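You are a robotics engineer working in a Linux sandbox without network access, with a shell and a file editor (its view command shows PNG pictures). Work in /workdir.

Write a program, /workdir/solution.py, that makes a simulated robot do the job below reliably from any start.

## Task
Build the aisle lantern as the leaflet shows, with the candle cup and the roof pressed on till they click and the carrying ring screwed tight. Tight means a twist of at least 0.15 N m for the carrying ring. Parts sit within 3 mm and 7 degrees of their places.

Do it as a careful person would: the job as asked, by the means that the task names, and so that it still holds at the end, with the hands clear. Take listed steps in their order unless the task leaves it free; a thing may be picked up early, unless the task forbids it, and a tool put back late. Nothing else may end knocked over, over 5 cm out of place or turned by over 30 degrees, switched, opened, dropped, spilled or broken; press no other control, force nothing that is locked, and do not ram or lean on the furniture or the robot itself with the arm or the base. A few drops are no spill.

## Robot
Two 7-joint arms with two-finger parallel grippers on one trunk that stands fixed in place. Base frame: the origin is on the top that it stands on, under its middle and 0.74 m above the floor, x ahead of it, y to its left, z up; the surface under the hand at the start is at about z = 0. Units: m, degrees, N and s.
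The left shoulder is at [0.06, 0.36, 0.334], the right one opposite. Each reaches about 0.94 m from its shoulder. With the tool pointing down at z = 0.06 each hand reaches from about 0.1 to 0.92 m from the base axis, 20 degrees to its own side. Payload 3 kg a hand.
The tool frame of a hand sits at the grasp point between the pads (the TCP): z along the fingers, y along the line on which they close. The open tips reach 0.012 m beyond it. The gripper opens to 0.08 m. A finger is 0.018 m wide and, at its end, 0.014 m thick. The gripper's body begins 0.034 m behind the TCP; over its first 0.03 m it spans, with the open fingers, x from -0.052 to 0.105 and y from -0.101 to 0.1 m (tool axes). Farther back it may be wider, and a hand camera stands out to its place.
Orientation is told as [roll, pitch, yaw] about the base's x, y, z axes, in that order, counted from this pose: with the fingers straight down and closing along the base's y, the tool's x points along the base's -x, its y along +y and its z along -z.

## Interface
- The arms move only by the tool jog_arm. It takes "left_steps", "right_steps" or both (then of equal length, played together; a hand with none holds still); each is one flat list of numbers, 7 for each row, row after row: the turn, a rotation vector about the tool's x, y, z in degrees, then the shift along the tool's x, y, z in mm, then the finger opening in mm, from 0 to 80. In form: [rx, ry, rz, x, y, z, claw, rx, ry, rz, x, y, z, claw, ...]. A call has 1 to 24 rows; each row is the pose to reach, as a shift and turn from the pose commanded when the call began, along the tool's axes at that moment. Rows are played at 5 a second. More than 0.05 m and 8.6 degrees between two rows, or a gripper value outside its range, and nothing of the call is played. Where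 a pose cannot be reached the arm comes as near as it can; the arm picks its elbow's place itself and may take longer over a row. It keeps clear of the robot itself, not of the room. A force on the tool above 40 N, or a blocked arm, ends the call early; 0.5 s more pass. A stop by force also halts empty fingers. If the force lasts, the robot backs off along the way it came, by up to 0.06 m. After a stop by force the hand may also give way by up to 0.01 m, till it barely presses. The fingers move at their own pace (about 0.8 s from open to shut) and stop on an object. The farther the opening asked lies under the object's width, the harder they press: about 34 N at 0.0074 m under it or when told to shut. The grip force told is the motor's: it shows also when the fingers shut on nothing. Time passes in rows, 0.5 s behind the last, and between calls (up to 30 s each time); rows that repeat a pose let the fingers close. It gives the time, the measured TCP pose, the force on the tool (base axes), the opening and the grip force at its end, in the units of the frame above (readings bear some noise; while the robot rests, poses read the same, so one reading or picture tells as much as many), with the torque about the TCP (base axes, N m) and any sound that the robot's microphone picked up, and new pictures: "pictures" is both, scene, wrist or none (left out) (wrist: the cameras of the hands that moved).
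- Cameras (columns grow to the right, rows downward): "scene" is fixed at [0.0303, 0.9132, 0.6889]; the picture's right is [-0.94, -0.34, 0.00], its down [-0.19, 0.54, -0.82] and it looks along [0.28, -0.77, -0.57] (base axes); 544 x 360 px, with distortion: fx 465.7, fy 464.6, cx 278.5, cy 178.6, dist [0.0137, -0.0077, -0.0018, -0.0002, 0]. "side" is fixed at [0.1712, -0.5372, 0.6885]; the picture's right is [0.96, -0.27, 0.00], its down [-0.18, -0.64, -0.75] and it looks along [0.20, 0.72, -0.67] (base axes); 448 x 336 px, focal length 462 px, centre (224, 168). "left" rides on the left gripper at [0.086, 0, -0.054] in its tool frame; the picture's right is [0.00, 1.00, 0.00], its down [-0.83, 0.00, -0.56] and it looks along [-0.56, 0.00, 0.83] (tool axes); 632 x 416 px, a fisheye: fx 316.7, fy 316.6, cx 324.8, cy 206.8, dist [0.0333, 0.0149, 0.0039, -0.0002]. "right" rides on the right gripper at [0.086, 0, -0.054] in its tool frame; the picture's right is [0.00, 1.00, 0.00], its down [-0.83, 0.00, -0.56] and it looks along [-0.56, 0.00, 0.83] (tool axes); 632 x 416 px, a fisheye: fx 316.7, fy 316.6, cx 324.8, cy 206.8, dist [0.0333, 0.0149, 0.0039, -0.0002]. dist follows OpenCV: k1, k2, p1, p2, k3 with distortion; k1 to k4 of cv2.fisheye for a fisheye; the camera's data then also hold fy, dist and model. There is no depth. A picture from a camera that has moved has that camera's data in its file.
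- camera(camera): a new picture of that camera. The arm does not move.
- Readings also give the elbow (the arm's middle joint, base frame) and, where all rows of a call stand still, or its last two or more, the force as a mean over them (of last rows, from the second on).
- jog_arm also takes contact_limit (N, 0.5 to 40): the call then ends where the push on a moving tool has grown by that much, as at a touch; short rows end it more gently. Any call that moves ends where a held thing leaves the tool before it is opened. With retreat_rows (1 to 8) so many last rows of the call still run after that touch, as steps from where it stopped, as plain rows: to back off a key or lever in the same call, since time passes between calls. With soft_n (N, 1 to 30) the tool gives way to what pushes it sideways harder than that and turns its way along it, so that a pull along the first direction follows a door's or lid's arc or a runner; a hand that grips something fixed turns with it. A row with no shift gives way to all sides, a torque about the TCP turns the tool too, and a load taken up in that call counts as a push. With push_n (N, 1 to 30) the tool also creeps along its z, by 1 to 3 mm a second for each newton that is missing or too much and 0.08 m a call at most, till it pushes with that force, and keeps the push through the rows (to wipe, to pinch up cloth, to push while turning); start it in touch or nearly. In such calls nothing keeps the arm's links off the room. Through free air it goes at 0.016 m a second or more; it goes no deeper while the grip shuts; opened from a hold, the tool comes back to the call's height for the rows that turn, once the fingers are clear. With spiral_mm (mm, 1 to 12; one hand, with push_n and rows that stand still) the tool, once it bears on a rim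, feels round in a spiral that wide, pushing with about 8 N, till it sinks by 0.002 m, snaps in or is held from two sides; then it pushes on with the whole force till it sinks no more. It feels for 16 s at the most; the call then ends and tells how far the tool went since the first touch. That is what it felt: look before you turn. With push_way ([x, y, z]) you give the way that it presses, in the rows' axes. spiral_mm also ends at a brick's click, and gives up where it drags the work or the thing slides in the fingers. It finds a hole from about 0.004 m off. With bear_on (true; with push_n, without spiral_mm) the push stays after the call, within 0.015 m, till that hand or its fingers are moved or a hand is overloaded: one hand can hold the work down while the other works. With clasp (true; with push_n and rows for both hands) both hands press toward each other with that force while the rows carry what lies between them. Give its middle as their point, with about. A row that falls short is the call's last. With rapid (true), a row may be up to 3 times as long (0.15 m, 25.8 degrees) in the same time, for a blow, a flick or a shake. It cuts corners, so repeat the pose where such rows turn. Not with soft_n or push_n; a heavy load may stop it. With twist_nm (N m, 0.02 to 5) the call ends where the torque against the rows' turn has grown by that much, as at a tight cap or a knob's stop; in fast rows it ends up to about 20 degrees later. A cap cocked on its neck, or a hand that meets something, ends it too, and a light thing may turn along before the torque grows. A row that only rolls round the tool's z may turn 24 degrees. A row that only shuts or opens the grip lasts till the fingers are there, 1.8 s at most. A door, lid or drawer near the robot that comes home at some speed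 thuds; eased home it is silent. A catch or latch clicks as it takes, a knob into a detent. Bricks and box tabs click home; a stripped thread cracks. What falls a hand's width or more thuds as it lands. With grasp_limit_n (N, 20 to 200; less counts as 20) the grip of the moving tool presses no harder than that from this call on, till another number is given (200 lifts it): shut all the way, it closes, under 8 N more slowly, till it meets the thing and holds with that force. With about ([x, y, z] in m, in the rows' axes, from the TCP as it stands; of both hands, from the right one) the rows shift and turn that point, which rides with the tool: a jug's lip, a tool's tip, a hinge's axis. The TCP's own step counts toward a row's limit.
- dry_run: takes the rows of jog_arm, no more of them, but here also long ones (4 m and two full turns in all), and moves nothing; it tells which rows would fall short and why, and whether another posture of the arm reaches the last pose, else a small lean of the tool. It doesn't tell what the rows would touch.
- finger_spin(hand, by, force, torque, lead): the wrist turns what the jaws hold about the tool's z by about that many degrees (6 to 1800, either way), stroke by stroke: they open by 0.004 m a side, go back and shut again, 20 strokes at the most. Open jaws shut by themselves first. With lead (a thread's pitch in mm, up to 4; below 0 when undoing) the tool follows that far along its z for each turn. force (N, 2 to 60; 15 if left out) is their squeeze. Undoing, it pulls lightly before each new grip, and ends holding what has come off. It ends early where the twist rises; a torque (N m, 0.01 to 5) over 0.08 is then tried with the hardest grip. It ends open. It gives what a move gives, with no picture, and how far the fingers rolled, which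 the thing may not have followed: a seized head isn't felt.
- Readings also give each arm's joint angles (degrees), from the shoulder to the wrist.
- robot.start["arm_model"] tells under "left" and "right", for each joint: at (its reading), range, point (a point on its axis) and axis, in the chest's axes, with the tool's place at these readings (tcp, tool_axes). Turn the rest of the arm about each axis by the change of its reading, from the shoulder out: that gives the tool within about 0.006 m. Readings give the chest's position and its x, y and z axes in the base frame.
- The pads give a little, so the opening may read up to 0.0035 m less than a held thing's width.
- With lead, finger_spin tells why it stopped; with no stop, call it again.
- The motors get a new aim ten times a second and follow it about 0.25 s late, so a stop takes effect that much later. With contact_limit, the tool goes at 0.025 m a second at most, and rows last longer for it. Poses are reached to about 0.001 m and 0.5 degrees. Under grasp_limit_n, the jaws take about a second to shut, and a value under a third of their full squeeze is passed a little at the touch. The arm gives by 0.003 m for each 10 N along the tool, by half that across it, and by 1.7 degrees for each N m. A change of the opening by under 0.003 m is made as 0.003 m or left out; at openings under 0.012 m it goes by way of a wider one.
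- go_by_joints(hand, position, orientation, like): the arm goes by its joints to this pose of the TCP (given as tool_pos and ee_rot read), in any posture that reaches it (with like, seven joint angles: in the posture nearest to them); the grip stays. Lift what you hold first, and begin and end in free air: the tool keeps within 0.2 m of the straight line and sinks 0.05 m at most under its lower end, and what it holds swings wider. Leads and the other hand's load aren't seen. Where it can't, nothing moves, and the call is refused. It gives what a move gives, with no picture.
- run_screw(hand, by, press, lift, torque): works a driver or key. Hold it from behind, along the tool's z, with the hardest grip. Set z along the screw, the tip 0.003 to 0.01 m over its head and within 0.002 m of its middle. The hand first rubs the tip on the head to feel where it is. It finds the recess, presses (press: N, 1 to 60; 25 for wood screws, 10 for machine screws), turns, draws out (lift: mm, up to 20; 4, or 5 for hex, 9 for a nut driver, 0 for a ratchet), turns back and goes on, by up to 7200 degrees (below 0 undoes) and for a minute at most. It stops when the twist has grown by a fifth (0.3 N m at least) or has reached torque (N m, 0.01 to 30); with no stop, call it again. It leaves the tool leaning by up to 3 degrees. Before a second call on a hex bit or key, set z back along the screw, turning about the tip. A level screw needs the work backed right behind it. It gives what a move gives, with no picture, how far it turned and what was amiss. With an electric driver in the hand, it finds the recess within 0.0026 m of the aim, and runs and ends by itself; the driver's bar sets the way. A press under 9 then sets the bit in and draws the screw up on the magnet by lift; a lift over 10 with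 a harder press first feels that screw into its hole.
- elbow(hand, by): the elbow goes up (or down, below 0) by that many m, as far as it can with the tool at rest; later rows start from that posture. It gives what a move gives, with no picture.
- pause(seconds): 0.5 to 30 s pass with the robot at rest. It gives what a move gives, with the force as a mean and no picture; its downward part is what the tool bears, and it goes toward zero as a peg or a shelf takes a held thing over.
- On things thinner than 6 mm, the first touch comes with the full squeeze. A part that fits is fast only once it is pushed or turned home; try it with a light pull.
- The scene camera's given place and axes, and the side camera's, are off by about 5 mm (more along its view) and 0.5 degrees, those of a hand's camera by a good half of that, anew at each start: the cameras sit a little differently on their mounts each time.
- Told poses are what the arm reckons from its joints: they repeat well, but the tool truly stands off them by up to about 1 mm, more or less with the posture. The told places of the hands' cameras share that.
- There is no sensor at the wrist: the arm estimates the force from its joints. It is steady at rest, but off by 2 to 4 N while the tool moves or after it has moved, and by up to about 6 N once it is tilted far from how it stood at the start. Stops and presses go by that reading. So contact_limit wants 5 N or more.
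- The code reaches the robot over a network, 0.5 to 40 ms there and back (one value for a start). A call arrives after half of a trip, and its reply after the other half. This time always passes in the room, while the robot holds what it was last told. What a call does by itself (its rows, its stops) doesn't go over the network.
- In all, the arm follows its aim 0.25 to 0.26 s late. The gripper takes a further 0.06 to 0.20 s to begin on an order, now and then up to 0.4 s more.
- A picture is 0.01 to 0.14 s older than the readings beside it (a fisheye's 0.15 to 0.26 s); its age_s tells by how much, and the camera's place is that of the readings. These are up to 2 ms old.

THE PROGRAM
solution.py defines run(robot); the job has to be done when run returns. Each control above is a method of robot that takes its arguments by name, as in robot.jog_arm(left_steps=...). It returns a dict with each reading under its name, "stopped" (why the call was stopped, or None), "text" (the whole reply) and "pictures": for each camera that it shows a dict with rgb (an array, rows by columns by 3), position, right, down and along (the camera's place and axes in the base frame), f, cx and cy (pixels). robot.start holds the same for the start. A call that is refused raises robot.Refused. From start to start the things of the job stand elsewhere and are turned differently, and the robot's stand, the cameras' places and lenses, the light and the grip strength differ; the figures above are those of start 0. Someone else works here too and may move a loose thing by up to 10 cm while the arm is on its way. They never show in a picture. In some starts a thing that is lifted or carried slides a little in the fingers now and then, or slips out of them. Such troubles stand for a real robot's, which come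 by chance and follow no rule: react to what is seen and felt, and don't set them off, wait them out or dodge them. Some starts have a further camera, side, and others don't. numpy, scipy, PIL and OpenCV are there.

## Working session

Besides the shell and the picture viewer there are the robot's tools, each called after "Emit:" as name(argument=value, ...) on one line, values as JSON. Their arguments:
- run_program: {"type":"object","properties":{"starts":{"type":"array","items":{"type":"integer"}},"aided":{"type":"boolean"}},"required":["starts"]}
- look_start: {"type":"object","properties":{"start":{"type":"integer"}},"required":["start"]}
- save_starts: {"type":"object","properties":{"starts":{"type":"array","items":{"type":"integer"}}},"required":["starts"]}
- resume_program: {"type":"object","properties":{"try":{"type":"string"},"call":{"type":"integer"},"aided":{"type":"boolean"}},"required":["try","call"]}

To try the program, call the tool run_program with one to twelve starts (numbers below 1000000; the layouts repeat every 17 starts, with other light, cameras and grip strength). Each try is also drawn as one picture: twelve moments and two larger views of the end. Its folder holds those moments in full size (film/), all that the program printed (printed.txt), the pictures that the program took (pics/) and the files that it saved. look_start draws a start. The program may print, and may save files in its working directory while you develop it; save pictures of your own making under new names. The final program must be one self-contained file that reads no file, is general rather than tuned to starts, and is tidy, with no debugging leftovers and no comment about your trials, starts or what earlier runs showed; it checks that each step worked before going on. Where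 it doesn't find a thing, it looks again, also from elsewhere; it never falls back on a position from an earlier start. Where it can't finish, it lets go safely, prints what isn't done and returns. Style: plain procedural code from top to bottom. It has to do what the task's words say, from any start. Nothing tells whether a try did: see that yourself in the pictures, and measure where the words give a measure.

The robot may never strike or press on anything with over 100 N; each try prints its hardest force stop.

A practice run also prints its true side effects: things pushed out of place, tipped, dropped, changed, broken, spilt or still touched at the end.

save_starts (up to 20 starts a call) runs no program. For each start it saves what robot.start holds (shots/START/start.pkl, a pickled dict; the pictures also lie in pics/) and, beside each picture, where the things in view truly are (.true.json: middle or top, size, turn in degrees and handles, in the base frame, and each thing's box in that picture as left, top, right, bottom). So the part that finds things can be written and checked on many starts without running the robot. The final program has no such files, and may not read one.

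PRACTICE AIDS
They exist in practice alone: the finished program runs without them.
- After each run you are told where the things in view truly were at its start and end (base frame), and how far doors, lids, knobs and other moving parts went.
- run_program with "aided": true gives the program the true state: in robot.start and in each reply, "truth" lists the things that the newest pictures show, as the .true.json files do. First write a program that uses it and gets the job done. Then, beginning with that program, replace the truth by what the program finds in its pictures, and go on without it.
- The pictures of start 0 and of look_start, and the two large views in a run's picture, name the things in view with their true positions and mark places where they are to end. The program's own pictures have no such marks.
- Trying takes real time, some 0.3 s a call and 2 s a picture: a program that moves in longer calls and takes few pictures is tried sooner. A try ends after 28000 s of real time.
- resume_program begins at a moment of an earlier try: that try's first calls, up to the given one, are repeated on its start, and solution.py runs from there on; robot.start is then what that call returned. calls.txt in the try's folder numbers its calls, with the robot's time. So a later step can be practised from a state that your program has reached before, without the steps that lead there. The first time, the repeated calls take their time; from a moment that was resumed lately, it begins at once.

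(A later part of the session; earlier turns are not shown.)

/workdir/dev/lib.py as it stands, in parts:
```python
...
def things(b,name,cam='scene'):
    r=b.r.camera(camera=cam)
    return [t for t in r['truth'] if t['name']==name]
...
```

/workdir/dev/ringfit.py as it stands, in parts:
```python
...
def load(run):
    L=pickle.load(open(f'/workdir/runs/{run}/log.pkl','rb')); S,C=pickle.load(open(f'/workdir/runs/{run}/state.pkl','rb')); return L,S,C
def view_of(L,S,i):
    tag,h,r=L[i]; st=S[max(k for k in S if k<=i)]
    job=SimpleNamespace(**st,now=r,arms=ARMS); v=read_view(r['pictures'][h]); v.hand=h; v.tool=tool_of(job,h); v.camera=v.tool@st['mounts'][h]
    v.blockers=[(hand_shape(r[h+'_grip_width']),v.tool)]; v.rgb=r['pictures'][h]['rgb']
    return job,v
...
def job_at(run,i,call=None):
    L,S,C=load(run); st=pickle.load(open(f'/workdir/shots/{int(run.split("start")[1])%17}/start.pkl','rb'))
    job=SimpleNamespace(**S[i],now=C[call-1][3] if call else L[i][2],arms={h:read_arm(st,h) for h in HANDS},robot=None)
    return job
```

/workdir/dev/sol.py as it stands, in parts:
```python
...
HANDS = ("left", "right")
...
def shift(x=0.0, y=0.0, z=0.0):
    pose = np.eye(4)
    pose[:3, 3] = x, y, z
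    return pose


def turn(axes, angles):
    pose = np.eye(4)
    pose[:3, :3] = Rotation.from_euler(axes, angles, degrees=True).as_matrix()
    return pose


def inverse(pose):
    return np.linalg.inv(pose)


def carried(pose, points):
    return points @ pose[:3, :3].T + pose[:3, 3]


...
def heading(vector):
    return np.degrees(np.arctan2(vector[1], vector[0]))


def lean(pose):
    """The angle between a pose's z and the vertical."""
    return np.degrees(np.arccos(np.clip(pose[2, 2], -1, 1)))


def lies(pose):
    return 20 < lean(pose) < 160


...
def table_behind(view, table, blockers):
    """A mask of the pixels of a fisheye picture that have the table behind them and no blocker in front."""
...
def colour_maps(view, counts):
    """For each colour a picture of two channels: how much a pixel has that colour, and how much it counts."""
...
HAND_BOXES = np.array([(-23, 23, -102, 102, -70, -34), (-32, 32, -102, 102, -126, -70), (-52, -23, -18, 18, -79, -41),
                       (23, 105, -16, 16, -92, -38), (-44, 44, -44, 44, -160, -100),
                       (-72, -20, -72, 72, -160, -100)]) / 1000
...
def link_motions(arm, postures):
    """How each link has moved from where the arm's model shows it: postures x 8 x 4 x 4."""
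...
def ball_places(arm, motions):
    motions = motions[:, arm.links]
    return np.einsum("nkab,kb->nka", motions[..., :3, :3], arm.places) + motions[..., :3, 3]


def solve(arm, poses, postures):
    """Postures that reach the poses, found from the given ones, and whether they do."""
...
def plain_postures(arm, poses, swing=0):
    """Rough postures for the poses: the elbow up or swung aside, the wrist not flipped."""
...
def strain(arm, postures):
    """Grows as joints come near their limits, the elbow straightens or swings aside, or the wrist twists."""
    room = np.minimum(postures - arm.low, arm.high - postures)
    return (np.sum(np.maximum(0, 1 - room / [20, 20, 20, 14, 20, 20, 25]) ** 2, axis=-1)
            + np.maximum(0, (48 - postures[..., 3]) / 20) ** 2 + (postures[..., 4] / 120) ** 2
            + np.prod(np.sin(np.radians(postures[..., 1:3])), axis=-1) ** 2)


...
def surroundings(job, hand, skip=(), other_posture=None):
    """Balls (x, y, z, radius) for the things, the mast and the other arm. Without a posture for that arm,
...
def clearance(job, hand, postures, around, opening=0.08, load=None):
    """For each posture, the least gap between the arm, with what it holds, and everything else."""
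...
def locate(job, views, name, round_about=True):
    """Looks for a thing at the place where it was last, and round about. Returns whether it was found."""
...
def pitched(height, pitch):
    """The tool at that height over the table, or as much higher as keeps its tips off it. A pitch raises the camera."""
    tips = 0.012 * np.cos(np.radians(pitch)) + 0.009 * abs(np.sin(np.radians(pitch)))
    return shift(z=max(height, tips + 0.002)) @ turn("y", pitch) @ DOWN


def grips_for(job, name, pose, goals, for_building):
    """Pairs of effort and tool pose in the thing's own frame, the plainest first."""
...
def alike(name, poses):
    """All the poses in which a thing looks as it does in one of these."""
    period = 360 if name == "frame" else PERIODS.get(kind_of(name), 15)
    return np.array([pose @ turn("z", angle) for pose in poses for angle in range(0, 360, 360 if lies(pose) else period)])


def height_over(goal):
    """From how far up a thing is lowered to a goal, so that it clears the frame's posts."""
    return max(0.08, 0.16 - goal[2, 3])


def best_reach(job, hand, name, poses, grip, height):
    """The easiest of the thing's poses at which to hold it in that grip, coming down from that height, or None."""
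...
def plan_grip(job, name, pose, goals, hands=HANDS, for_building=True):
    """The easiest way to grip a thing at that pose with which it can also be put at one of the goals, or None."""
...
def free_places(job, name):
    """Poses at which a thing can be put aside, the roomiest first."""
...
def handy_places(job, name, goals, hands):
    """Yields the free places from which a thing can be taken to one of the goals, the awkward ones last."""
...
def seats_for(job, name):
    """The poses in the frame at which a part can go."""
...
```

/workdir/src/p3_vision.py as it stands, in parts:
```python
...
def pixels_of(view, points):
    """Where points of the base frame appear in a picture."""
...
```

Emit:
run_program(starts=[135,136,137,138,139,140,141,142,143,144,145,146])

```text
start 135: the program ran to its end; ended at 766 s after 434 calls; force stops 0; side effects: none; picture: runs/042_start135/film.png
truly, at the start (base frame, m): lantern frame middle [0.188, 0.159, 0.072], turned -74.0 degrees; votive candle middle [0.355, 0.361, 0.026], turned 22.0 degrees; lantern pane middle [0.315, -0.085, 0.07], turned -61.0 degrees; lantern pane middle [0.276, -0.106, 0.07], turned -61.0 degrees; lantern pane middle [0.23, -0.131, 0.07], turned -61.0 degrees; lantern pane middle [0.191, -0.152, 0.07], turned -61.0 degrees; chimney hood middle [0.288, 0.319, 0.006], turned 94.0 degrees; candle cup middle [0.338, 0.115, 0.024], turned -36.0 degrees; lantern roof middle [0.552, 0.359, 0.046], turned -137.0 degrees; carrying ring middle [0.115, -0.038, 0.01], turned 179.0 degrees; leaflet middle [0.708, 0.212, 0.133], turned -135.0 degrees; pane block middle [0.253, -0.119, 0.016], turned -151.0 degrees
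truly, at the end (base frame, m): lantern frame middle [0.222, 0.112, 0.072], turned -71.0 degrees; votive candle middle [0.221, 0.112, 0.077], turned 26.0 degrees; lantern pane middle [0.173, 0.095, 0.08], turned -71.0 degrees; lantern pane middle [0.205, 0.161, 0.08], turned 19.0 degrees; lantern pane middle [0.271, 0.129, 0.08], turned -71.0 degrees; lantern pane middle [0.239, 0.063, 0.08], turned 19.0 degrees; chimney hood middle [0.222, 0.112, 0.209], turned 97.0 degrees; candle cup middle [0.222, 0.112, 0.042], turned 12.0 degrees; lantern roof middle [0.222, 0.112, 0.181], turned -161.0 degrees; carrying ring middle [0.222, 0.112, 0.243], turned -126.0 degrees; pane block middle [0.253, -0.119, 0.016], turned -151.0 degrees

start 136: the program ran to its end; ended at 684 s after 387 calls; force stops 0; side effects: none; picture: runs/042_start136/film.png
truly, at the start (base frame, m): lantern frame middle [0.179, 0.191, 0.072], turned -88.0 degrees; votive candle middle [0.295, 0.24, 0.026], turned 149.0 degrees; lantern pane middle [0.379, 0.02, 0.07], turned -6.0 degrees; lantern pane middle [0.374, -0.024, 0.07], turned -6.0 degrees; lantern pane middle [0.368, -0.075, 0.07], turned -6.0 degrees; lantern pane middle [0.363, -0.119, 0.07], turned -6.0 degrees; chimney hood middle [0.523, -0.002, 0.006], turned -123.0 degrees; candle cup middle [0.436, 0.133, 0.024], turned 61.0 degrees; lantern roof middle [0.338, 0.445, 0.046], turned -97.0 degrees; carrying ring middle [0.21, -0.006, 0.01], turned 56.0 degrees; leaflet middle [0.615, 0.392, 0.133], turned -86.0 degrees; pane block middle [0.371, -0.049, 0.016], turned -96.0 degrees
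truly, at the end (base frame, m): lantern frame middle [0.219, 0.128, 0.072], turned -92.0 degrees; votive candle middle [0.219, 0.127, 0.077], turned 147.0 degrees; lantern pane middle [0.168, 0.13, 0.08], turned 88.0 degrees; lantern pane middle [0.271, 0.127, 0.08], turned 88.0 degrees; lantern pane middle [0.221, 0.18, 0.08], turned -2.0 degrees; lantern pane middle [0.218, 0.076, 0.08], turned -2.0 degrees; chimney hood middle [0.22, 0.129, 0.209], turned -125.0 degrees; candle cup middle [0.219, 0.128, 0.042], turned 119.0 degrees; lantern roof middle [0.219, 0.128, 0.181], turned -2.0 degrees; carrying ring middle [0.219, 0.128, 0.243], turned 91.0 degrees; pane block middle [0.371, -0.05, 0.016], turned -96.0 degrees

start 137: the program ran to its end; ended at 654 s after 368 calls; force stops 0; side effects: none; picture: runs/042_start137/film.png
truly, at the start (base frame, m): lantern frame middle [0.324, 0.023, 0.072], turned 5.0 degrees; votive candle middle [0.218, 0.204, 0.026], turned 6.0 degrees; lantern pane middle [0.38, -0.096, 0.07], turned 5.0 degrees; lantern pane middle [0.384, -0.14, 0.07], turned 5.0 degrees; lantern pane middle [0.388, -0.191, 0.07], turned 5.0 degrees; lantern pane middle [0.392, -0.236, 0.07], turned 5.0 degrees; chimney hood middle [0.19, -0.112, 0.006], turned 166.0 degrees; candle cup middle [0.393, 0.176, 0.024], turned 132.0 degrees; lantern roof middle [0.356, 0.386, 0.046], turned 158.0 degrees; carrying ring middle [0.49, -0.063, 0.01], turned 41.0 degrees; leaflet middle [0.618, 0.239, 0.133], turned -97.0 degrees; pane block middle [0.386, -0.166, 0.016], turned -85.0 degrees
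truly, at the end (base frame, m): lantern frame middle [0.324, 0.024, 0.072], turned 4.0 degrees; votive candle middle [0.324, 0.024, 0.077], turned 26.0 degrees; lantern pane middle [0.321, 0.076, 0.08], turned 4.0 degrees; lantern pane middle [0.376, 0.029, 0.08], turned 94.0 degrees; lantern pane middle [0.273, 0.02, 0.08], turned -86.0 degrees; lantern pane middle [0.329, -0.027, 0.08], turned 5.0 degrees; chimney hood middle [0.325, 0.025, 0.209], turned -175.0 degrees; candle cup middle [0.324, 0.024, 0.042], turned 108.0 degrees; lantern roof middle [0.324, 0.024, 0.181], turned 4.0 degrees; carrying ring middle [0.324, 0.024, 0.243], turned 130.0 degrees; pane block middle [0.386, -0.166, 0.016], turned -85.0 degrees

start 138: the program ran to its end; ended at 754 s after 424 calls; force stops 0; side effects: none; picture: runs/042_start138/film.png
truly, at the start (base frame, m): lantern frame middle [0.267, 0.106, 0.072], turned 96.0 degrees; votive candle middle [0.214, 0.272, 0.026], turned -41.0 degrees; lantern pane middle [0.368, -0.018, 0.07], turned 11.0 degrees; lantern pane middle [0.376, -0.062, 0.07], turned 11.0 degrees; lantern pane middle [0.385, -0.112, 0.07], turned 11.0 degrees; lantern pane middle [0.394, -0.156, 0.07], turned 11.0 degrees; chimney hood middle [0.1, -0.148, 0.006], turned 169.0 degrees; candle cup middle [0.444, 0.169, 0.024], turned 180.0 degrees; lantern roof middle [0.388, 0.368, 0.046], turned 11.0 degrees; carrying ring middle [0.078, 0.142, 0.01], turned -131.0 degrees; leaflet middle [0.591, 0.45, 0.133], turned -90.0 degrees; pane block middle [0.381, -0.087, 0.016], turned -79.0 degrees
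truly, at the end (base frame, m): lantern frame middle [0.393, 0.101, 0.072], turned 98.0 degrees; votive candle middle [0.394, 0.101, 0.077], turned -94.0 degrees; lantern pane middle [0.445, 0.109, 0.08], turned 98.0 degrees; lantern pane middle [0.342, 0.094, 0.08], turned 98.0 degrees; lantern pane middle [0.387, 0.153, 0.08], turned 8.0 degrees; lantern pane middle [0.401, 0.05, 0.08], turned 8.0 degrees; chimney hood middle [0.393, 0.101, 0.209], turned 161.0 degrees; candle cup middle [0.393, 0.101, 0.042], turned 157.0 degrees; lantern roof middle [0.393, 0.101, 0.181], turned 8.0 degrees; carrying ring middle [0.393, 0.101, 0.243], turned -18.0 degrees; pane block middle [0.381, -0.087, 0.016], turned -79.0 degrees

start 139: the program ran to its end; ended at 680 s after 389 calls; force stops 0; side effects: none; picture: runs/042_start139/film.png
truly, at the start (base frame, m): lantern frame middle [0.238, -0.099, 0.072], turned -174.0 degrees; votive candle middle [0.474, 0.051, 0.026], turned 34.0 degrees; lantern pane middle [0.552, -0.171, 0.07], turned -30.0 degrees; lantern pane middle [0.53, -0.21, 0.07], turned -30.0 degrees; lantern pane middle [0.504, -0.254, 0.07], turned -30.0 degrees; lantern pane middle [0.482, -0.293, 0.07], turned -30.0 degrees; chimney hood middle [0.334, -0.337, 0.006], turned 134.0 degrees; candle cup middle [0.21, 0.297, 0.024], turned 117.0 degrees; lantern roof middle [0.339, 0.158, 0.046], turned 113.0 degrees; carrying ring middle [0.259, -0.438, 0.01], turned 10.0 degrees; leaflet middle [0.629, 0.184, 0.133], turned -93.0 degrees; pane block middle [0.517, -0.232, 0.016], turned -120.0 degrees
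truly, at the end (base frame, m): lantern frame middle [0.238, -0.099, 0.072], turned -174.0 degrees; votive candle middle [0.237, -0.099, 0.077], turned 39.0 degrees; lantern pane middle [0.186, -0.104, 0.08], turned -84.0 degrees; lantern pane middle [0.233, -0.048, 0.08], turned 6.0 degrees; lantern pane middle [0.29, -0.094, 0.08], turned -84.0 degrees; lantern pane middle [0.244, -0.151, 0.08], turned 6.0 degrees; chimney hood middle [0.238, -0.1, 0.209], turned 155.0 degrees; candle cup middle [0.238, -0.099, 0.042], turned 109.0 degrees; lantern roof middle [0.238, -0.099, 0.181], turned 96.0 degrees; carrying ring middle [0.238, -0.099, 0.243], turned -176.0 degrees

start 140: the program ran to its end; ended at 453 s after 103 calls; force stops 0; side effects: none; picture: runs/042_start140/film.png
truly, at the start (base frame, m): lantern frame middle [0.252, 0.076, 0.072], turned 101.0 degrees; votive candle middle [0.263, 0.314, 0.026], turned 6.0 degrees; lantern pane middle [0.528, -0.089, 0.07], turned -25.0 degrees; lantern pane middle [0.51, -0.13, 0.07], turned -25.0 degrees; lantern pane middle [0.488, -0.177, 0.07], turned -25.0 degrees; lantern pane middle [0.47, -0.217, 0.07], turned -25.0 degrees; chimney hood middle [0.286, -0.259, 0.006], turned -171.0 degrees; candle cup middle [0.067, 0.183, 0.024], turned 109.0 degrees; lantern roof middle [0.391, 0.288, 0.046], turned -136.0 degrees; carrying ring middle [0.281, -0.067, 0.01], turned -116.0 degrees; leaflet middle [0.633, 0.272, 0.133], turned -93.0 degrees; pane block middle [0.499, -0.153, 0.016], turned -115.0 degrees
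truly, at the end (base frame, m): lantern frame middle [0.321, 0.054, 0.072], turned 101.0 degrees; votive candle middle [0.263, 0.314, 0.026], turned 6.0 degrees; lantern pane middle [0.528, -0.089, 0.07], turned -25.0 degrees; lantern pane middle [0.51, -0.13, 0.07], turned -25.0 degrees; lantern pane middle [0.488, -0.177, 0.07], turned -25.0 degrees; lantern pane middle [0.47, -0.217, 0.07], turned -25.0 degrees; chimney hood middle [0.286, -0.259, 0.006], turned -171.0 degrees; candle cup middle [0.043, 0.188, 0.021], turned 66.0 degrees; lantern roof middle [0.391, 0.288, 0.046], turned -136.0 degrees; carrying ring middle [0.281, -0.067, 0.01], turned -116.0 degrees

start 141: the program ran to its end; ended at 913 s after 500 calls; force stops 0; side effects: none; picture: runs/042_start141/film.png
truly, at the start (base frame, m): lantern frame middle [0.374, 0.249, 0.072], turned 87.0 degrees; votive candle middle [0.224, 0.337, 0.026], turned 73.0 degrees; lantern pane middle [0.392, 0.036, 0.07], turned 13.0 degrees; lantern pane middle [0.402, -0.007, 0.07], turned 13.0 degrees; lantern pane middle [0.413, -0.057, 0.07], turned 13.0 degrees; lantern pane middle [0.423, -0.1, 0.07], turned 13.0 degrees; chimney hood middle [0.237, 0.19, 0.006], turned -162.0 degrees; candle cup middle [0.165, 0.418, 0.024], turned 76.0 degrees; lantern roof middle [0.382, 0.431, 0.046], turned -79.0 degrees; carrying ring middle [0.208, -0.118, 0.01], turned 173.0 degrees; leaflet middle [0.584, 0.517, 0.133], turned -95.0 degrees
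truly, at the end (base frame, m): lantern frame middle [0.374, 0.249, 0.072], turned 86.0 degrees; votive candle middle [0.373, 0.249, 0.077], turned -81.0 degrees; lantern pane middle [0.377, 0.301, 0.08], turned -4.0 degrees; lantern pane middle [0.426, 0.246, 0.08], turned -94.0 degrees; lantern pane middle [0.323, 0.253, 0.08], turned 86.0 degrees; lantern pane middle [0.371, 0.198, 0.08], turned -4.0 degrees; chimney hood middle [0.374, 0.25, 0.209], turned 132.0 degrees; candle cup middle [0.374, 0.249, 0.042], turned 93.0 degrees; lantern roof middle [0.374, 0.249, 0.181], turned -93.0 degrees; carrying ring middle [0.374, 0.249, 0.243], turned -30.0 degrees; leaflet middle [0.584, 0.517, 0.133], turned -95.0 degrees; pane block middle [0.407, -0.032, 0.016], turned -77.0 degrees

start 142: the program ran to its end; ended at 315 s after 125 calls; force stops 0; side effects: none; picture: runs/042_start142/film.png
truly, at the start (base frame, m): lantern frame middle [0.139, 0.192, 0.072], turned -82.0 degrees; votive candle middle [0.162, 0.487, 0.026], turned -156.0 degrees; lantern pane middle [0.318, 0.088, 0.07], turned -2.0 degrees; lantern pane middle [0.316, 0.044, 0.07], turned -2.0 degrees; lantern pane middle [0.314, -0.007, 0.07], turned -2.0 degrees; lantern pane middle [0.313, -0.052, 0.07], turned -2.0 degrees; chimney hood middle [0.325, 0.181, 0.006], turned -46.0 degrees; candle cup middle [0.459, 0.058, 0.024], turned -173.0 degrees; lantern roof middle [0.378, 0.49, 0.046], turned -133.0 degrees; carrying ring middle [0.093, -0.1, 0.01], turned 137.0 degrees; leaflet middle [0.597, 0.477, 0.133], turned -93.0 degrees; pane block middle [0.315, 0.018, 0.016], turned -92.0 degrees
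truly, at the end (base frame, m): lantern frame middle [0.059, 0.179, 0.072], turned -81.0 degrees; votive candle middle [0.162, 0.487, 0.026], turned -156.0 degrees; lantern pane middle [0.318, 0.088, 0.07], turned -2.0 degrees; lantern pane middle [0.316, 0.044, 0.07], turned -2.0 degrees; lantern pane middle [0.314, -0.007, 0.07], turned -2.0 degrees; lantern pane middle [0.313, -0.052, 0.07], turned -2.0 degrees; chimney hood middle [0.38, -0.21, 0.006], turned -106.0 degrees; candle cup middle [0.459, 0.058, 0.024], turned -173.0 degrees; lantern roof middle [0.378, 0.49, 0.046], turned -133.0 degrees; carrying ring middle [0.093, -0.1, 0.01], turned 137.0 degrees; pane block middle [0.315, 0.018, 0.016], turned -92.0 degrees

start 143: the program ran to its end; ended at 550 s after 322 calls; force stops 0; side effects: none; picture: runs/042_start143/film.png
truly, at the start (base frame, m): lantern frame middle [0.412, 0.17, 0.072], turned 90.0 degrees; votive candle middle [0.406, 0.391, 0.026], turned -103.0 degrees; lantern pane middle [0.378, -0.005, 0.07], turned 4.0 degrees; lantern pane middle [0.381, -0.05, 0.07], turned 4.0 degrees; lantern pane middle [0.384, -0.101, 0.07], turned 4.0 degrees; lantern pane middle [0.387, -0.145, 0.07], turned 4.0 degrees; chimney hood middle [0.466, -0.244, 0.006], turned 63.0 degrees; candle cup middle [0.226, 0.107, 0.024], turned 136.0 degrees; lantern roof middle [0.267, 0.324, 0.046], turned -93.0 degrees; carrying ring middle [0.497, -0.023, 0.01], turned 74.0 degrees; pane block middle [0.383, -0.075, 0.016], turned -86.0 degrees; leaflet middle [0.609, 0.511, 0.133], turned -78.0 degrees
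truly, at the end (base frame, m): lantern frame middle [0.411, 0.17, 0.072], turned 88.0 degrees; votive candle middle [0.41, 0.171, 0.077], turned 165.0 degrees; lantern pane middle [0.359, 0.172, 0.08], turned 88.0 degrees; lantern pane middle [0.413, 0.223, 0.08], turned -2.0 degrees; lantern pane middle [0.463, 0.168, 0.08], turned -92.0 degrees; lantern pane middle [0.409, 0.119, 0.08], turned -2.0 degrees; chimney hood middle [0.411, 0.171, 0.209], turned 106.0 degrees; candle cup middle [0.411, 0.17, 0.042], turned 149.0 degrees; lantern roof middle [0.411, 0.17, 0.181], turned -92.0 degrees; carrying ring middle [0.411, 0.17, 0.243], turned -179.0 degrees; pane block middle [0.383, -0.075, 0.016], turned -86.0 degrees

start 144: the program ran to its end; ended at 604 s after 351 calls; force stops 0; side effects: none; picture: runs/042_start144/film.png
truly, at the start (base frame, m): lantern frame middle [0.288, 0.005, 0.072], turned -102.0 degrees; votive candle middle [0.503, 0.137, 0.026], turned -175.0 degrees; lantern pane middle [0.457, -0.048, 0.07], turned -2.0 degrees; lantern pane middle [0.455, -0.093, 0.07], turned -2.0 degrees; lantern pane middle [0.453, -0.144, 0.07], turned -2.0 degrees; lantern pane middle [0.451, -0.189, 0.07], turned -2.0 degrees; chimney hood middle [0.285, -0.227, 0.006], turned -51.0 degrees; candle cup middle [0.312, 0.38, 0.024], turned 56.0 degrees; lantern roof middle [0.369, 0.262, 0.046], turned -82.0 degrees; carrying ring middle [0.236, 0.163, 0.01], turned -176.0 degrees; leaflet middle [0.641, 0.372, 0.133], turned -89.0 degrees; pane block middle [0.454, -0.118, 0.016], turned -92.0 degrees
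truly, at the end (base frame, m): lantern frame middle [0.289, 0.005, 0.072], turned -102.0 degrees; votive candle middle [0.288, 0.006, 0.077], turned 173.0 degrees; lantern pane middle [0.278, -0.045, 0.08], turned -12.0 degrees; lantern pane middle [0.3, 0.056, 0.08], turned -12.0 degrees; lantern pane middle [0.339, -0.005, 0.08], turned 78.0 degrees; lantern pane middle [0.238, 0.016, 0.08], turned 78.0 degrees; chimney hood middle [0.288, 0.006, 0.209], turned -79.0 degrees; candle cup middle [0.289, 0.005, 0.042], turned 59.0 degrees; lantern roof middle [0.289, 0.005, 0.181], turned -102.0 degrees; carrying ring middle [0.289, 0.005, 0.243], turned 142.0 degrees; pane block middle [0.454, -0.118, 0.016], turned -92.0 degrees

start 145: the program ran to its end; ended at 849 s after 471 calls; force stops 0; side effects: none; picture: runs/042_start145/film.png
truly, at the start (base frame, m): lantern frame middle [0.402, 0.195, 0.072], turned 60.0 degrees; votive candle middle [0.236, 0.281, 0.026], turned -180.0 degrees; lantern pane middle [0.247, 0.019, 0.07], turned 27.0 degrees; lantern pane middle [0.267, -0.021, 0.07], turned 27.0 degrees; lantern pane middle [0.291, -0.066, 0.07], turned 27.0 degrees; lantern pane middle [0.311, -0.106, 0.07], turned 27.0 degrees; chimney hood middle [0.194, 0.135, 0.006], turned 5.0 degrees; candle cup middle [0.169, 0.266, 0.024], turned -135.0 degrees; lantern roof middle [0.282, 0.447, 0.046], turned 0.0 degrees; carrying ring middle [0.413, -0.015, 0.01], turned -127.0 degrees; leaflet middle [0.551, 0.544, 0.133], turned -88.0 degrees; pane block middle [0.279, -0.043, 0.016], turned -63.0 degrees
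truly, at the end (base frame, m): lantern frame middle [0.402, 0.195, 0.072], turned 60.0 degrees; votive candle middle [0.402, 0.196, 0.077], turned 135.0 degrees; lantern pane middle [0.357, 0.221, 0.08], turned 60.0 degrees; lantern pane middle [0.376, 0.151, 0.08], turned -30.0 degrees; lantern pane middle [0.429, 0.24, 0.08], turned 150.0 degrees; lantern pane middle [0.447, 0.17, 0.08], turned 60.0 degrees; chimney hood middle [0.402, 0.196, 0.209], turned -11.0 degrees; candle cup middle [0.402, 0.195, 0.042], turned -107.0 degrees; lantern roof middle [0.402, 0.195, 0.181], turned 60.0 degrees; carrying ring middle [0.402, 0.195, 0.243], turned -180.0 degrees; pane block middle [0.279, -0.043, 0.016], turned -63.0 degrees

start 146: the program ran to its end; ended at 775 s after 429 calls; force stops 0; side effects: none; picture: runs/042_start146/film.png
truly, at the start (base frame, m): lantern frame middle [0.139, 0.122, 0.072], turned -131.0 degrees; votive candle middle [0.333, 0.433, 0.026], turned 28.0 degrees; lantern pane middle [0.372, -0.009, 0.07], turned -79.0 degrees; lantern pane middle [0.328, -0.017, 0.07], turned -79.0 degrees; lantern pane middle [0.278, -0.028, 0.07], turned -79.0 degrees; lantern pane middle [0.234, -0.036, 0.07], turned -79.0 degrees; chimney hood middle [0.366, 0.212, 0.006], turned 146.0 degrees; candle cup middle [0.467, 0.13, 0.024], turned -72.0 degrees; lantern roof middle [0.518, 0.392, 0.046], turned 36.0 degrees; carrying ring middle [0.125, -0.054, 0.01], turned -115.0 degrees; leaflet middle [0.685, 0.092, 0.133], turned -134.0 degrees; pane block middle [0.303, -0.023, 0.016], turned -169.0 degrees
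truly, at the end (base frame, m): lantern frame middle [0.216, 0.132, 0.072], turned -134.0 degrees; votive candle middle [0.217, 0.131, 0.077], turned -91.0 degrees; lantern pane middle [0.179, 0.168, 0.08], turned -135.0 degrees; lantern pane middle [0.18, 0.094, 0.08], turned -44.0 degrees; lantern pane middle [0.253, 0.096, 0.08], turned -134.0 degrees; lantern pane middle [0.252, 0.168, 0.08], turned -44.0 degrees; chimney hood middle [0.216, 0.132, 0.209], turned -169.0 degrees; candle cup middle [0.216, 0.132, 0.042], turned -11.0 degrees; lantern roof middle [0.216, 0.132, 0.181], turned 45.0 degrees; carrying ring middle [0.216, 0.132, 0.243], turned 111.0 degrees; pane block middle [0.303, -0.023, 0.016], turned -169.0 degrees
```

```bash
cd /workdir/runs; for s in 140 142; do echo "== $s"; cut -c1-200 042_start$s/trace.txt | head -50; done; for s in 135 136 137 138 139 141 143 144 145 146; do echo "== $s: $(grep -v '^  \|^take\|^ \|^put\|^handed\|^slid' 042_start$s/trace.txt | cut -c1-80 | tr '\n' ';') $(grep -c refused 042_start$s/trace.txt) refusals; $(grep 'moved [0-9][0-9]' 042_start$s/trace.txt | awk '{print $4,$6}' | tr '\n' ' ')"; done
```

```text
== 140
  #8 look r frame moved 2.1 
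  #9 look r frame moved 0.6 
take frame right cost -0.1 lean 0 -> True 0.014 t 93.2
  #10 look r frame moved 1.4 
slid frame
  #11 look r cup moved 2.0 
  #12 look r cup moved 0.1 
take cup right cost 2.4 lean 42 -> True 0.0441 t 131.4
  [59 t133 cup] ['stopped in row 6 (right hand): the held thing left the tool; the commanded pose is now the']
cup: the cup slipped out of the fingers
found again cup
cup: the hands cannot get at the cup
cup: the hands cannot get at the cup
cup: the hands cannot get at the cup
cup: the hands cannot get at the cup
cup: the hands cannot get at the cup
cup: the hands cannot get at the cup
cup: the hands cannot get at the cup
cup: the hands cannot get at the cup
cup: the hands cannot get at the cup
Not done: cup, candle, clearing, pane 1, pane 2, pane 3, pane 4, roof, hood, ring, screwing
END calls 103 pics 17 sim 452.8 real 1209 cpu 659
== 142
  #8 look r frame moved 1.2 
  #9 look r frame moved 82.6 
take frame right cost 0.2 lean 0 -> False 0.0345 t 76.6
slid frame
frame: the hands cannot get at the frame
frame: the hands cannot get at the frame
frame: the hands cannot get at the frame
frame: the hands cannot get at the frame
frame: the hands cannot get at the frame
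frame: the hands cannot get at the frame
frame: the hands cannot get at the frame
frame: the hands cannot get at the frame
frame: the hands cannot get at the frame
frame: the hands cannot get at the frame
  #10 look r hood moved 2.1 
  #11 look r hood moved 0.3 
take hood right cost 0.8 lean 0 -> True 0.0516 t 132.8
put down
  #14 look l hood moved 0.8 
  #15 look l hood moved 0.3 
take hood left cost 0.1 lean 0 -> True 0.0516 t 183.3
put down
cup: the hands cannot get at the cup
cup: the hands cannot get at the cup
cup: the hands cannot get at the cup
cup: the hands cannot get at the cup
cup: the hands cannot get at the cup
cup: the hands cannot get at the cup
cup: the hands cannot get at the cup
cup: the hands cannot get at the cup
cup: the hands cannot get at the cup
cup: the hands cannot get at the cup
Not done: cup, candle, clearing, pane 1, pane 2, pane 3, pane 4, roof, hood, ring, screwing
END calls 125 pics 18 sim 315.1 real 556 cpu 152
== 135: The lantern is built.;END calls 433 pics 82 sim 765.5 real 1242 cpu 109; 1 refusals; frame 134.3 frame 56.6 frame 10.6 ring 21.1 ring 12.4 
== 136: The lantern is built.;END calls 387 pics 75 sim 684.2 real 1163 cpu 90; 0 refusals; hood 50.8 
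== 137: The lantern is built.;END calls 368 pics 70 sim 653.7 real 1099 cpu 80; 0 refusals; 
== 138: pane 2: the pane 2 slipped out of the fingers;pane 2: the pane 2 has been pushed upright;The lantern is built.;END calls 424 pics 83 sim 753.6 real 1206 cpu 96; 0 refusals; ring 10.6 ring 12.5 
== 139: The lantern is built.;END calls 389 pics 73 sim 680.4 real 1135 cpu 83; 0 refusals; ring 27.9 ring 24.9 
== 141: pane 3: the pane 3 slipped out of the fingers;pane 3: the pane 3 slipped out of the fingers;pane 4: the pane 3 has been dragged to where a finger can get under it;The lantern is built.;END calls 500 pics 96 sim 913.0 real 1385 cpu 118; 0 refusals; 
== 143: The lantern is built.;END calls 322 pics 62 sim 550.3 real 938 cpu 54; 0 refusals; 
== 144: The lantern is built.;END calls 351 pics 66 sim 604.3 real 1038 cpu 65; 0 refusals; 
== 145: cup: the cup slipped out of the fingers;found again cup;hood: the hood slipped out of the fingers;found again hood;The lantern is built.;END calls 471 pics 91 sim 848.6 real 1318 cpu 92; 0 refusals; 
== 146: roof: the roof slipped out of the fingers;found again roof;The lantern is built.;END calls 429 pics 83 sim 774.6 real 1242 cpu 91; 0 refusals; 
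```

```bash
cd /workdir/dev; export OMP_NUM_THREADS=1; cat > t_tmp.py <<'E'
from ringfit import *
import time
L,S,C=load('042_start140')
job=job_at('042_start140',max(S)); job.cramped=True
L2=[l for l in L if l[0].startswith('find')]
import pickle
print({k:np.round(v[:3,3],3).tolist() for k,v in job.things.items()})
for h in HANDS: print(job.arms[h].low,job.arms[h].high)
ims=[cv2.resize(L[i][2]['pictures'][L[i][1]]['rgb'][...,::-1],None,fx=1,fy=1) for i in (12,13,14,15)]
cv2.imwrite('/workdir/view/s.png',np.vstack([np.hstack(ims[:2]),np.hstack(ims[2:])]))
E
python3 t_tmp.py
```

```text
{'leaflet': [0.633, 0.273, 0.0], 'frame': [0.32, 0.054, 0.0], 'roof': [0.39, 0.288, 0.0], 'block': [0.499, -0.152, -0.0], 'hood': [0.286, -0.259, 0.0], 'cup': [0.066, 0.183, 0.0], 'ring': [0.303, -0.078, 0.016], 'candle': [0.262, 0.313, -0.0], 'pane 1': [0.469, -0.218, 0.008], 'pane 2': [0.489, -0.174, 0.008], 'pane 3': [0.509, -0.13, 0.008], 'pane 4': [0.529, -0.087, 0.008]}
[-164.  -99. -164.    6. -164.  -33. -209.] [164.  99. 164. 170. 164. 179. 119.]
[-164.  -99. -164.    6. -164.  -33. -209.] [164.  99. 164. 170. 164. 179. 119.]
```

View /workdir/view/s.png

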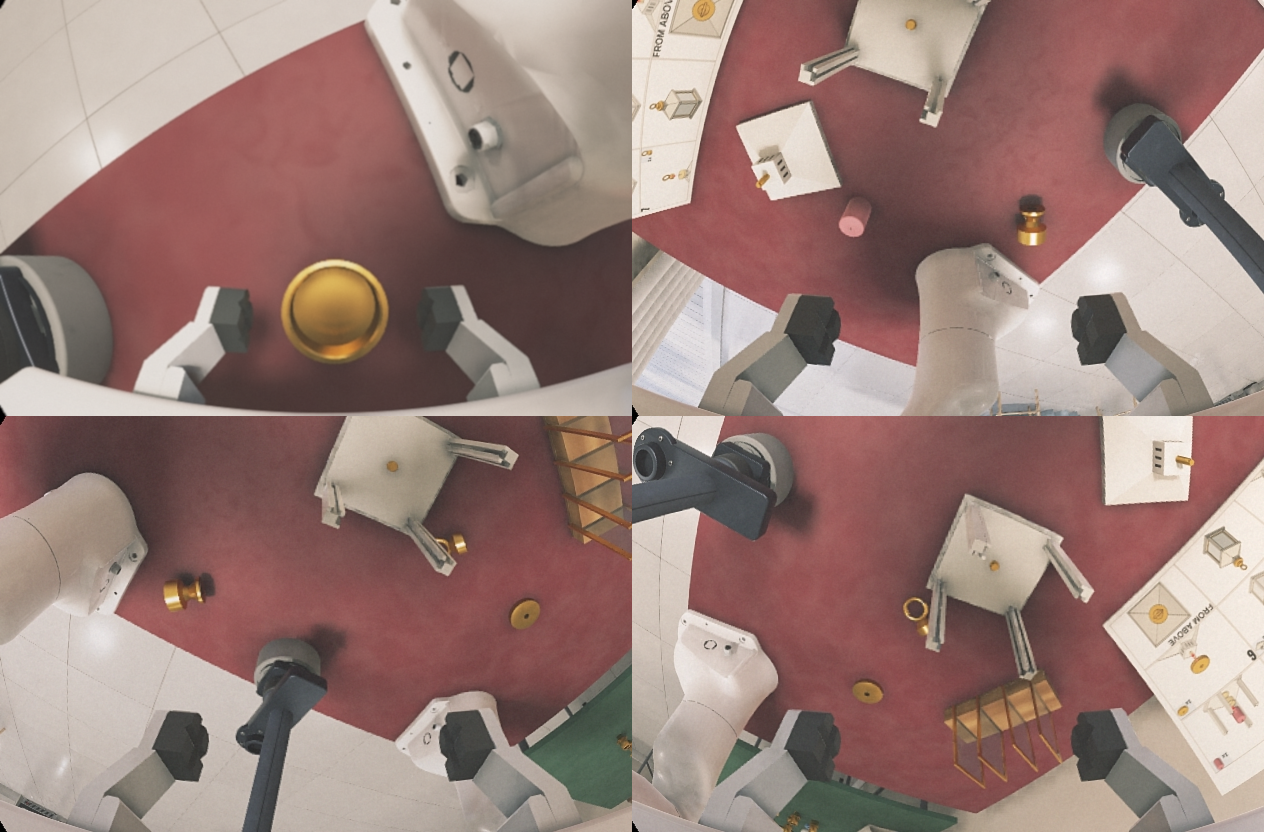

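```bash
cd /workdir/dev; export OMP_NUM_THREADS=1; grep -n "^def " ../src/p3_vision.py ../src/p2_shapes.py | cut -d: -f3 | tr '\n' ';' | cut -c1-1800; cat > t_tmp.py <<'E'
from ringfit import *
L,S,C=load('042_start140')
xs,ys=np.meshgrid(np.arange(-0.15,0.3,0.001),np.arange(-0.5,0.5,0.001),indexing='ij')
P=np.column_stack([xs.ravel(),ys.ravel(),np.zeros(xs.size)])
ims=[]
for i in (13,15):
    job,v=view_of(L,S,i)
    px=pixels_of(v,P).astype(np.float32).reshape(*xs.shape,2)
    im=cv2.remap(np.ascontiguousarray(v.rgb[...,::-1]),px[...,0],px[...,1],cv2.INTER_LINEAR)
    for x in np.arange(-0.1,0.3,0.1): cv2.line(im,(0,int((x+.15)*1000)),(1000,int((x+.15)*1000)),(0,255,0),1)
    for y in np.arange(-0.4,0.5,0.1): cv2.line(im,(int((y+.5)*1000),0),(int((y+.5)*1000),450),(0,255,0),1)
    for s in(-1,1): cv2.circle(im,(int((s*.36+.5)*1000),210),100,(255,255,0),1)
    cv2.circle(im,(500,150),52,(255,255,0),1)
    print(np.round(v.camera[:3,3],2))
    ims.append(im)
cv2.imwrite('/workdir/view/s.png',np.vstack(ims))
print(job.table,job.wall)
E
python3 t_tmp.py
```

```text
def read_view(picture);def fisheye_radius(view, angle);def pixels_of(view, points);def inside(view, pixels, margin=2);def sampled(image, pixels);def table_colour(lab);def find_table(views);def ramp(values, low, high);def table_behind(view, table, blockers);def colour_maps(view, counts);def colour_shares(views, form, poses, count, gap);def likeness(views, form, poses, count=300, gap=0.005);def search(views, form, rests, middle, reach, taken);def grid_of(middle, reach, step);def unhidden(view, points, blockers);def seen_edges(view, form, pose, blockers=(), most=600);def edge_pixels(view, edges, pose);def edge_offsets(view, pixels, across, reach);def pixel_pull(view, points, across);def fit(view, form, pose, about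, spread, blockers=(), reaches=(6, 4, 3, 2, 2, 2));def best_fit(view, form, guesses, about, spread, blockers);def fit_on_table(view, form, pose, blockers, may_turn=True);def mount_by_fingers(view, width);def tilt_of_camera(views, things);def lathe(profile, sides=36);def stack(levels, x=0, y=0);def squares(levels, x=0, y=0);def torus(radius, tube, height);def post(inner, outer, floor, levels);def copies(angles, *grids);def edge_samples(starts, ends, normals, other_normals, spacing);def face_samples(quads, normals, spacing);def shape(colour, *grids, spacing=0.002);def hull_edges(corners, spacing);def thinned(rows, spacing);def hand_shape(width);def finger_marks(width);def kind_of(name);def shape_of(name);def joined(members);def ring_lying(roll);
[0.29 0.02 0.38]
[0.19 0.16 0.38]
[[ 1.         -0.         -0.775     ]
 [ 0.999992    0.00399997 -0.77273382]
 [ 0.          1.         -0.705     ]
 [-0.99303524 -0.11781774 -0.11739696]
 [-0.70710678 -0.70710678 -0.44194174]
 [-1.          0.         -0.085     ]
 [-0.99886814  0.04756515 -0.11225375]
 [-0.07387169  0.99726775 -0.69790275]
 [-0.70710678  0.70710678 -0.53740115]
 [ 0.70710678  0.70710678 -1.02884037]
 [ 0.06651901  0.99778516 -0.74867146]
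 [ 0.04163054 -0.99913307 -0.64069408]
 [-0.16439899 -0.98639392 -0.58772638]
 [ 0.89442719 -0.4472136  -0.95256496]
 [ 0.70710678 -0.70710678 -0.96166522]
 [ 0.         -1.         -0.615     ]
 [-0.02855977 -0.99959209 -0.60318242]
 [-0.0256326  -0.99967143 -0.60390407]] [0.99996192 0.00872654 0.         0.7689995 ]
```

View /workdir/view/s.png

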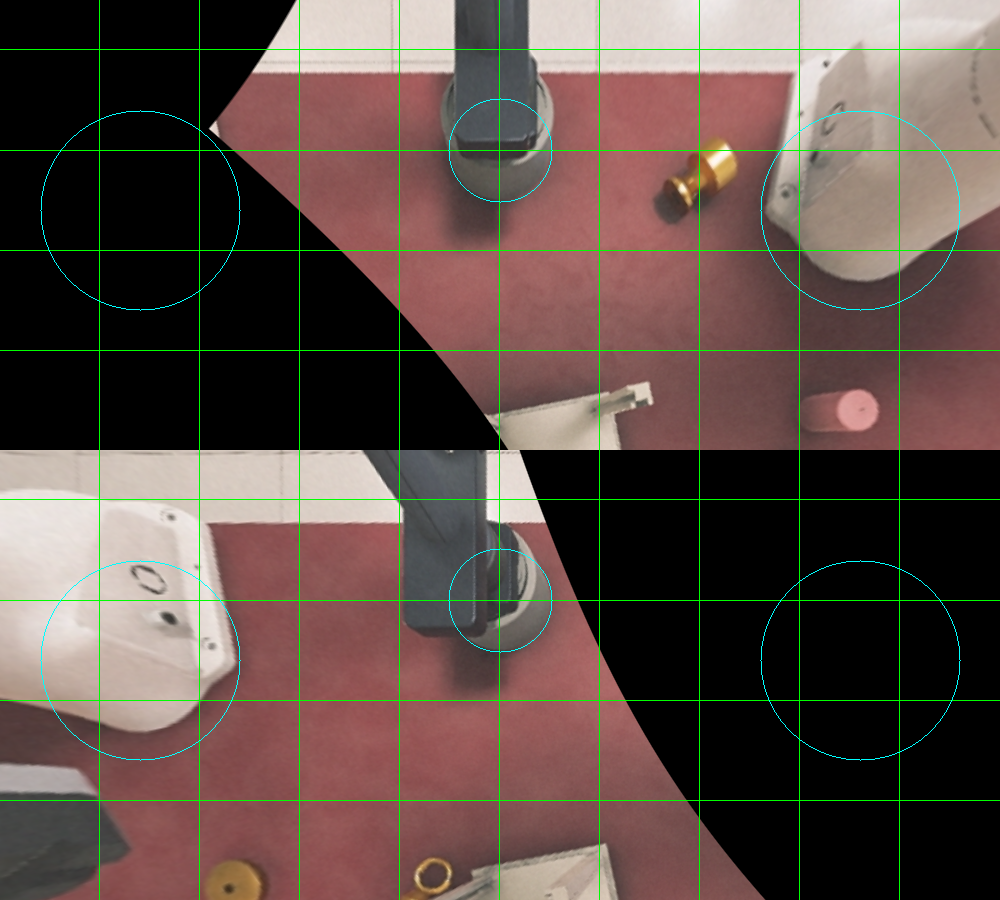

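```bash
cd /workdir/dev; export OMP_NUM_THREADS=1; cat > why.py <<'E'
from ringfit import *
import time
def parts(job,hand,posture,around,opening):
    arm=job.arms[hand]; half=opening/2
    fingers=[(-0.01,0.01,s*half,s*(half+w),b,f) for s in(-1,1) for w,b,f in((0.015,-0.007,0.012),(0.021,-0.015,-0.007),(0.028,-0.034,-0.015))]
    boxes=np.vstack([HAND_BOXES,fingers]).reshape(-1,3,2); mid,hv=boxes.mean(2),np.abs(np.diff(boxes,axis=2)[:,:,0])/2
    m=link_motions(arm,posture[None]); tool=m[0,7]@arm.tool; balls=ball_places(arm,m)[0]
    outer,inner=(arm.links>=3)&(arm.links<=6),arm.links<=2
    own=np.column_stack([balls[inner],arm.radii[inner]]); pts=np.vstack([around,own])
    loc=(pts[:,:3]-tool[:3,3])@tool[:3,:3]; d=np.linalg.norm(np.maximum(np.abs(loc[:,None]-mid)-hv,0),axis=2)-pts[:,3:]
    i,j=np.unravel_index(d.argmin(),d.shape); out=[(d.min(),f'box{j} vs {np.round(pts[i],2)}')]
    d=cdist(balls[outer],around[:,:3])-around[:,3]-arm.radii[outer,None]; i,j=np.unravel_index(d.argmin(),d.shape); out.append((d.min(),f'link{arm.links[outer][i]} vs {np.round(around[j],2)}'))
    d=cdist(balls[arm.links==6],own[:,:3])-own[:,3]-arm.radii[arm.links==6,None]; out.append((d.min(),'l6 own'))
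    corners=(mid[:,None]+hv[:,None]*np.array(list(itertools.product((-1,1),repeat=3)))).reshape(-1,3)
    out.append((carried(tool,corners)[:48,2].min(),'table')); out.append(((balls[outer,2]-arm.radii[outer]).min(),'arm-table'))
    g,w=min(out); return f'{g*1000:.0f} {w}'
def why(job,name,pose,tools,hand,swings=(0,25,-25,50,-50,70,-70,90,-90),height=0.14,label=''):
    arm=job.arms[hand]; around=surroundings(job,hand,[name]); res=[]
    T=np.tile(tools,(len(swings),1,1)); P,ok=solve(arm,T,np.vstack([plain_postures(arm,tools,a) for a in swings]))
    if not ok.any(): print(label,hand,'no IK'); return
    P,T=P[ok],T[ok]; st=strain(arm,P); g=clearance(job,hand,P,around,0.076)
    U,ok2=solve(arm,shift(z=height)@T,P); g2=np.where(ok2,clearance(job,hand,U,around,0.076),-1)
    k=np.argmax(np.minimum(g,g2)-0.002*st); k0=np.argmax(g-0.002*st)
    print(label,hand[0],'both:',np.round(P[k]).astype(int),f's{st[k]:.1f}',parts(job,hand,P[k],around,0.076),'| up',parts(job,hand,U[k],around,0.076),f'|| low only {g[k0]*1000:.0f}')
if __name__=='__main__':
    job=job_at('042_start140',15); job.cramped=True
    pose=shift(0.043,0.188,0.021)@turn('z',140)@turn('y',84)@shift(z=-0.024); job.things['cup']=pose
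    for pitch in (0,15,-18,30,42,52,60,-30):
        tools=np.array([shift(0.035,0.195)@turn('z',y)@pitched(0.03,pitch) for y in range(0,360,15)])
        for hand in HANDS: why(job,'cup',pose,tools,hand,label=str(pitch))
E
python3 why.py
```

```text
0 l both: [117  14  -2 167 147   1 -91] s2.1 2 link5 vs [-0.01  0.    0.23  0.03] | up -3 box1 vs [0.1  0.32 0.33 0.07] || low only 19
0 r both: [  58   39   32  122  -41   30 -180] s0.2 -8 link5 vs [-0.01  0.    0.31  0.03] | up -32 link5 vs [-0.01  0.    0.43  0.03] || low only -8
15 l both: [ 103   23   25  164  120  -18 -142] s1.4 17 box0 vs [0.06 0.36 0.   0.1 ] | up -16 link5 vs [-0.01  0.    0.33  0.03] || low only 17
15 r both: [  56   38   29  129  -31   10 -206] s0.9 -19 link5 vs [-0.01  0.    0.21  0.03] | up -20 link5 vs [-0.01  0.    0.36  0.03] || low only -19
-18 l both: [  93   25  -24  162 -123  -21  -34] s1.4 13 box5 vs [0.06 0.36 0.14 0.08] | up 2 box5 vs [0.06 0.36 0.26 0.08] || low only 13
-18 r both: [137  42 -38 125  17  21  76] s0.2 -19 box0 vs [0.06 0.36 0.08 0.1 ] | up -19 box0 vs [0.06 0.36 0.2  0.1 ] || low only -17
30 l both: [ -7  69  70 167 -81  84  48] s1.8 0 link6 vs [-0.01  0.    0.23  0.03] | up -5 link6 vs [-0.01  0.    0.38  0.03] || low only 7
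30 r both: [  44   46   35  131  -41   -5 -206] s1.1 -10 link5 vs [-0.01  0.    0.18  0.03] | up -8 link5 vs [-0.01  0.    0.33  0.03] || low only -0
42 l both: [ 55  21  51 167 -56  54  14] s0.9 14 box5 vs [-0.06  0.    0.09  0.04] | up 14 box3 vs [0.05 0.3  0.33 0.07] || low only 14
42 r both: [ 30  59  57 134  28 -14  79] s0.6 -0 box9 vs [0.06 0.36 0.   0.12] | up 4 link5 vs [-0.01  0.    0.33  0.03] || low only -0
52 l both: [-29 -18 157 167 -33  45  -5] s1.1 14 table | up 20 box0 vs [0.06 0.36 0.2  0.08] || low only 14
52 r both: [ 19  75  65 134  32 -17  61] s0.9 0 box9 vs [0.06 0.36 0.   0.12] | up 12 link5 vs [-0.01  0.    0.31  0.03] || low only 0
60 l both: [125  22  -3 159 -27  59  -1] s0.1 5 table | up 18 box1 vs [-0.01  0.    0.21  0.03] || low only 5
60 r both: [ 80  35   3 128 117  49  17] s1.0 1 box9 vs [0.06 0.36 0.   0.12] | up 25 box9 vs [0.06 0.36 0.2  0.1 ] || low only 1
-30 l both: [128  32  17 163 114 -29  33] s1.8 -8 box0 vs [0.06 0.36 0.08 0.08] | up -23 box5 vs [0.08 0.3  0.33 0.07] || low only 7
-30 r both: [  43   55   57  125   69  -25 -117] s1.2 9 box6 vs [0.06 0.36 0.   0.12] | up 20 link5 vs [0.06 0.36 0.33 0.09] || low only 9
```

```bash
cd /workdir/dev; export OMP_NUM_THREADS=1; cat > t_tmp.py <<'E'
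from why import *
L,S,C=load('042_start140')
job=job_at('042_start140',16,len(C)); job.cramped=True
views=[]
for i in range(13,17):
    _,v=view_of(L,S,i); v.maps=colour_maps(v,table_behind(v,job.table,v.blockers)); views.append(v)
print(locate(job,views,'cup')); pose=job.things['cup']; print(np.round(pose,3),job.failed)
pickle.dump(job,open('/tmp/j140.pkl','wb'))
t=time.time()
for (e,g) in grips_for(job,'cup',pose,[],False):
    for hand in HANDS:
        p=best_reach(job,hand,'cup',alike('cup',[pose]),g,LIFT)
        if p: print(round(e,2),hand,round(p.cost,2),round(180-lean(p.tool)),np.round(p.postures[-1]))
print(time.time()-t)
E
python3 t_tmp.py
```

```text
True
[[-0.104 -0.802 -0.588  0.052]
 [ 0.139 -0.598  0.79   0.171]
 [-0.985 -0.     0.174  0.018]
 [ 0.     0.     0.     1.   ]] {'left': [], 'right': []}
1.5 left 1.72 60 [ 22.  29.  39. 163.   9.  50.  19.]
2.7 left 1.59 60 [128.  21.  -3. 160. -34.  58.  -0.]
5.731250762939453
```

```bash
cd /workdir/dev; export OMP_NUM_THREADS=1; cat > t_tmp.py <<'E'
from why import *
job=pickle.load(open('/tmp/j140.pkl','rb')); pose=job.things['cup']
goals=[job.things['frame']@s for s in seats_for(job,'cup')]
t=time.time()
print([ (np.round(s[:2,3],2).tolist(),round(lean(s))) for s in free_places(job,'cup')][:12])
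spots=list(handy_places(job,'cup',goals,HANDS)); print(time.time()-t)
plan=plan_grip(job,'cup',pose,[],for_building=False); g=inverse(plan.pose)@plan.tool
for s in spots:
    if lies(s):
        a=best_reach(job,'left','cup',s[None],g,height_over(s))
        print(np.round(s[:2,3],2),round(heading(s[:3,2])),a and round(a.cost,2))
        if not a: why(job,'cup',s,(s@g)[None],'left',height=0.14)
E
python3 t_tmp.py
```

```text
[([0.4, -0.35], 0), ([0.38, -0.11], 0), ([0.58, -0.35], 0), ([0.2, -0.15], 0), ([0.2, 0.21], 0), ([0.46, 0.05], 0), ([0.28, 0.45], 0), ([0.34, -0.17], 0), ([0.4, -0.35], 80), ([0.4, -0.35], 80), ([0.4, -0.35], 80), ([0.4, -0.35], 80)]
19.938993453979492
[ 0.58 -0.35] 0 None
 left no IK
[ 0.58 -0.35] -90 None
 left no IK
[ 0.4  -0.35] -90 None
 l both: [  53   75   12   74  -22  -27 -180] s0.5 0 box5 vs [ 0.42 -0.2   0.05  0.  ] | up 47 box5 vs [ 0.45 -0.21  0.13  0.  ] || low only 0
[ 0.4  -0.35] 0 None
 l both: [ 85  94 -45  27 -15  70 -75] s2.2 8 table | up -22 link3 vs [-0.01  0.    0.36  0.03] || low only 8
[ 0.2  -0.15] 0 None
 l both: [ 76  42  11 113 -72  73 -25] s0.4 -9 box5 vs [ 0.06 -0.36  0.    0.12] | up -3 link5 vs [-0.01  0.    0.36  0.03] || low only -9
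[ 0.58 -0.35] -180 None
 left no IK
[ 0.58 -0.35] 90 None
 left no IK
[ 0.4  -0.35] -180 None
 left no IK
[ 0.4  -0.35] 90 None
 left no IK
```

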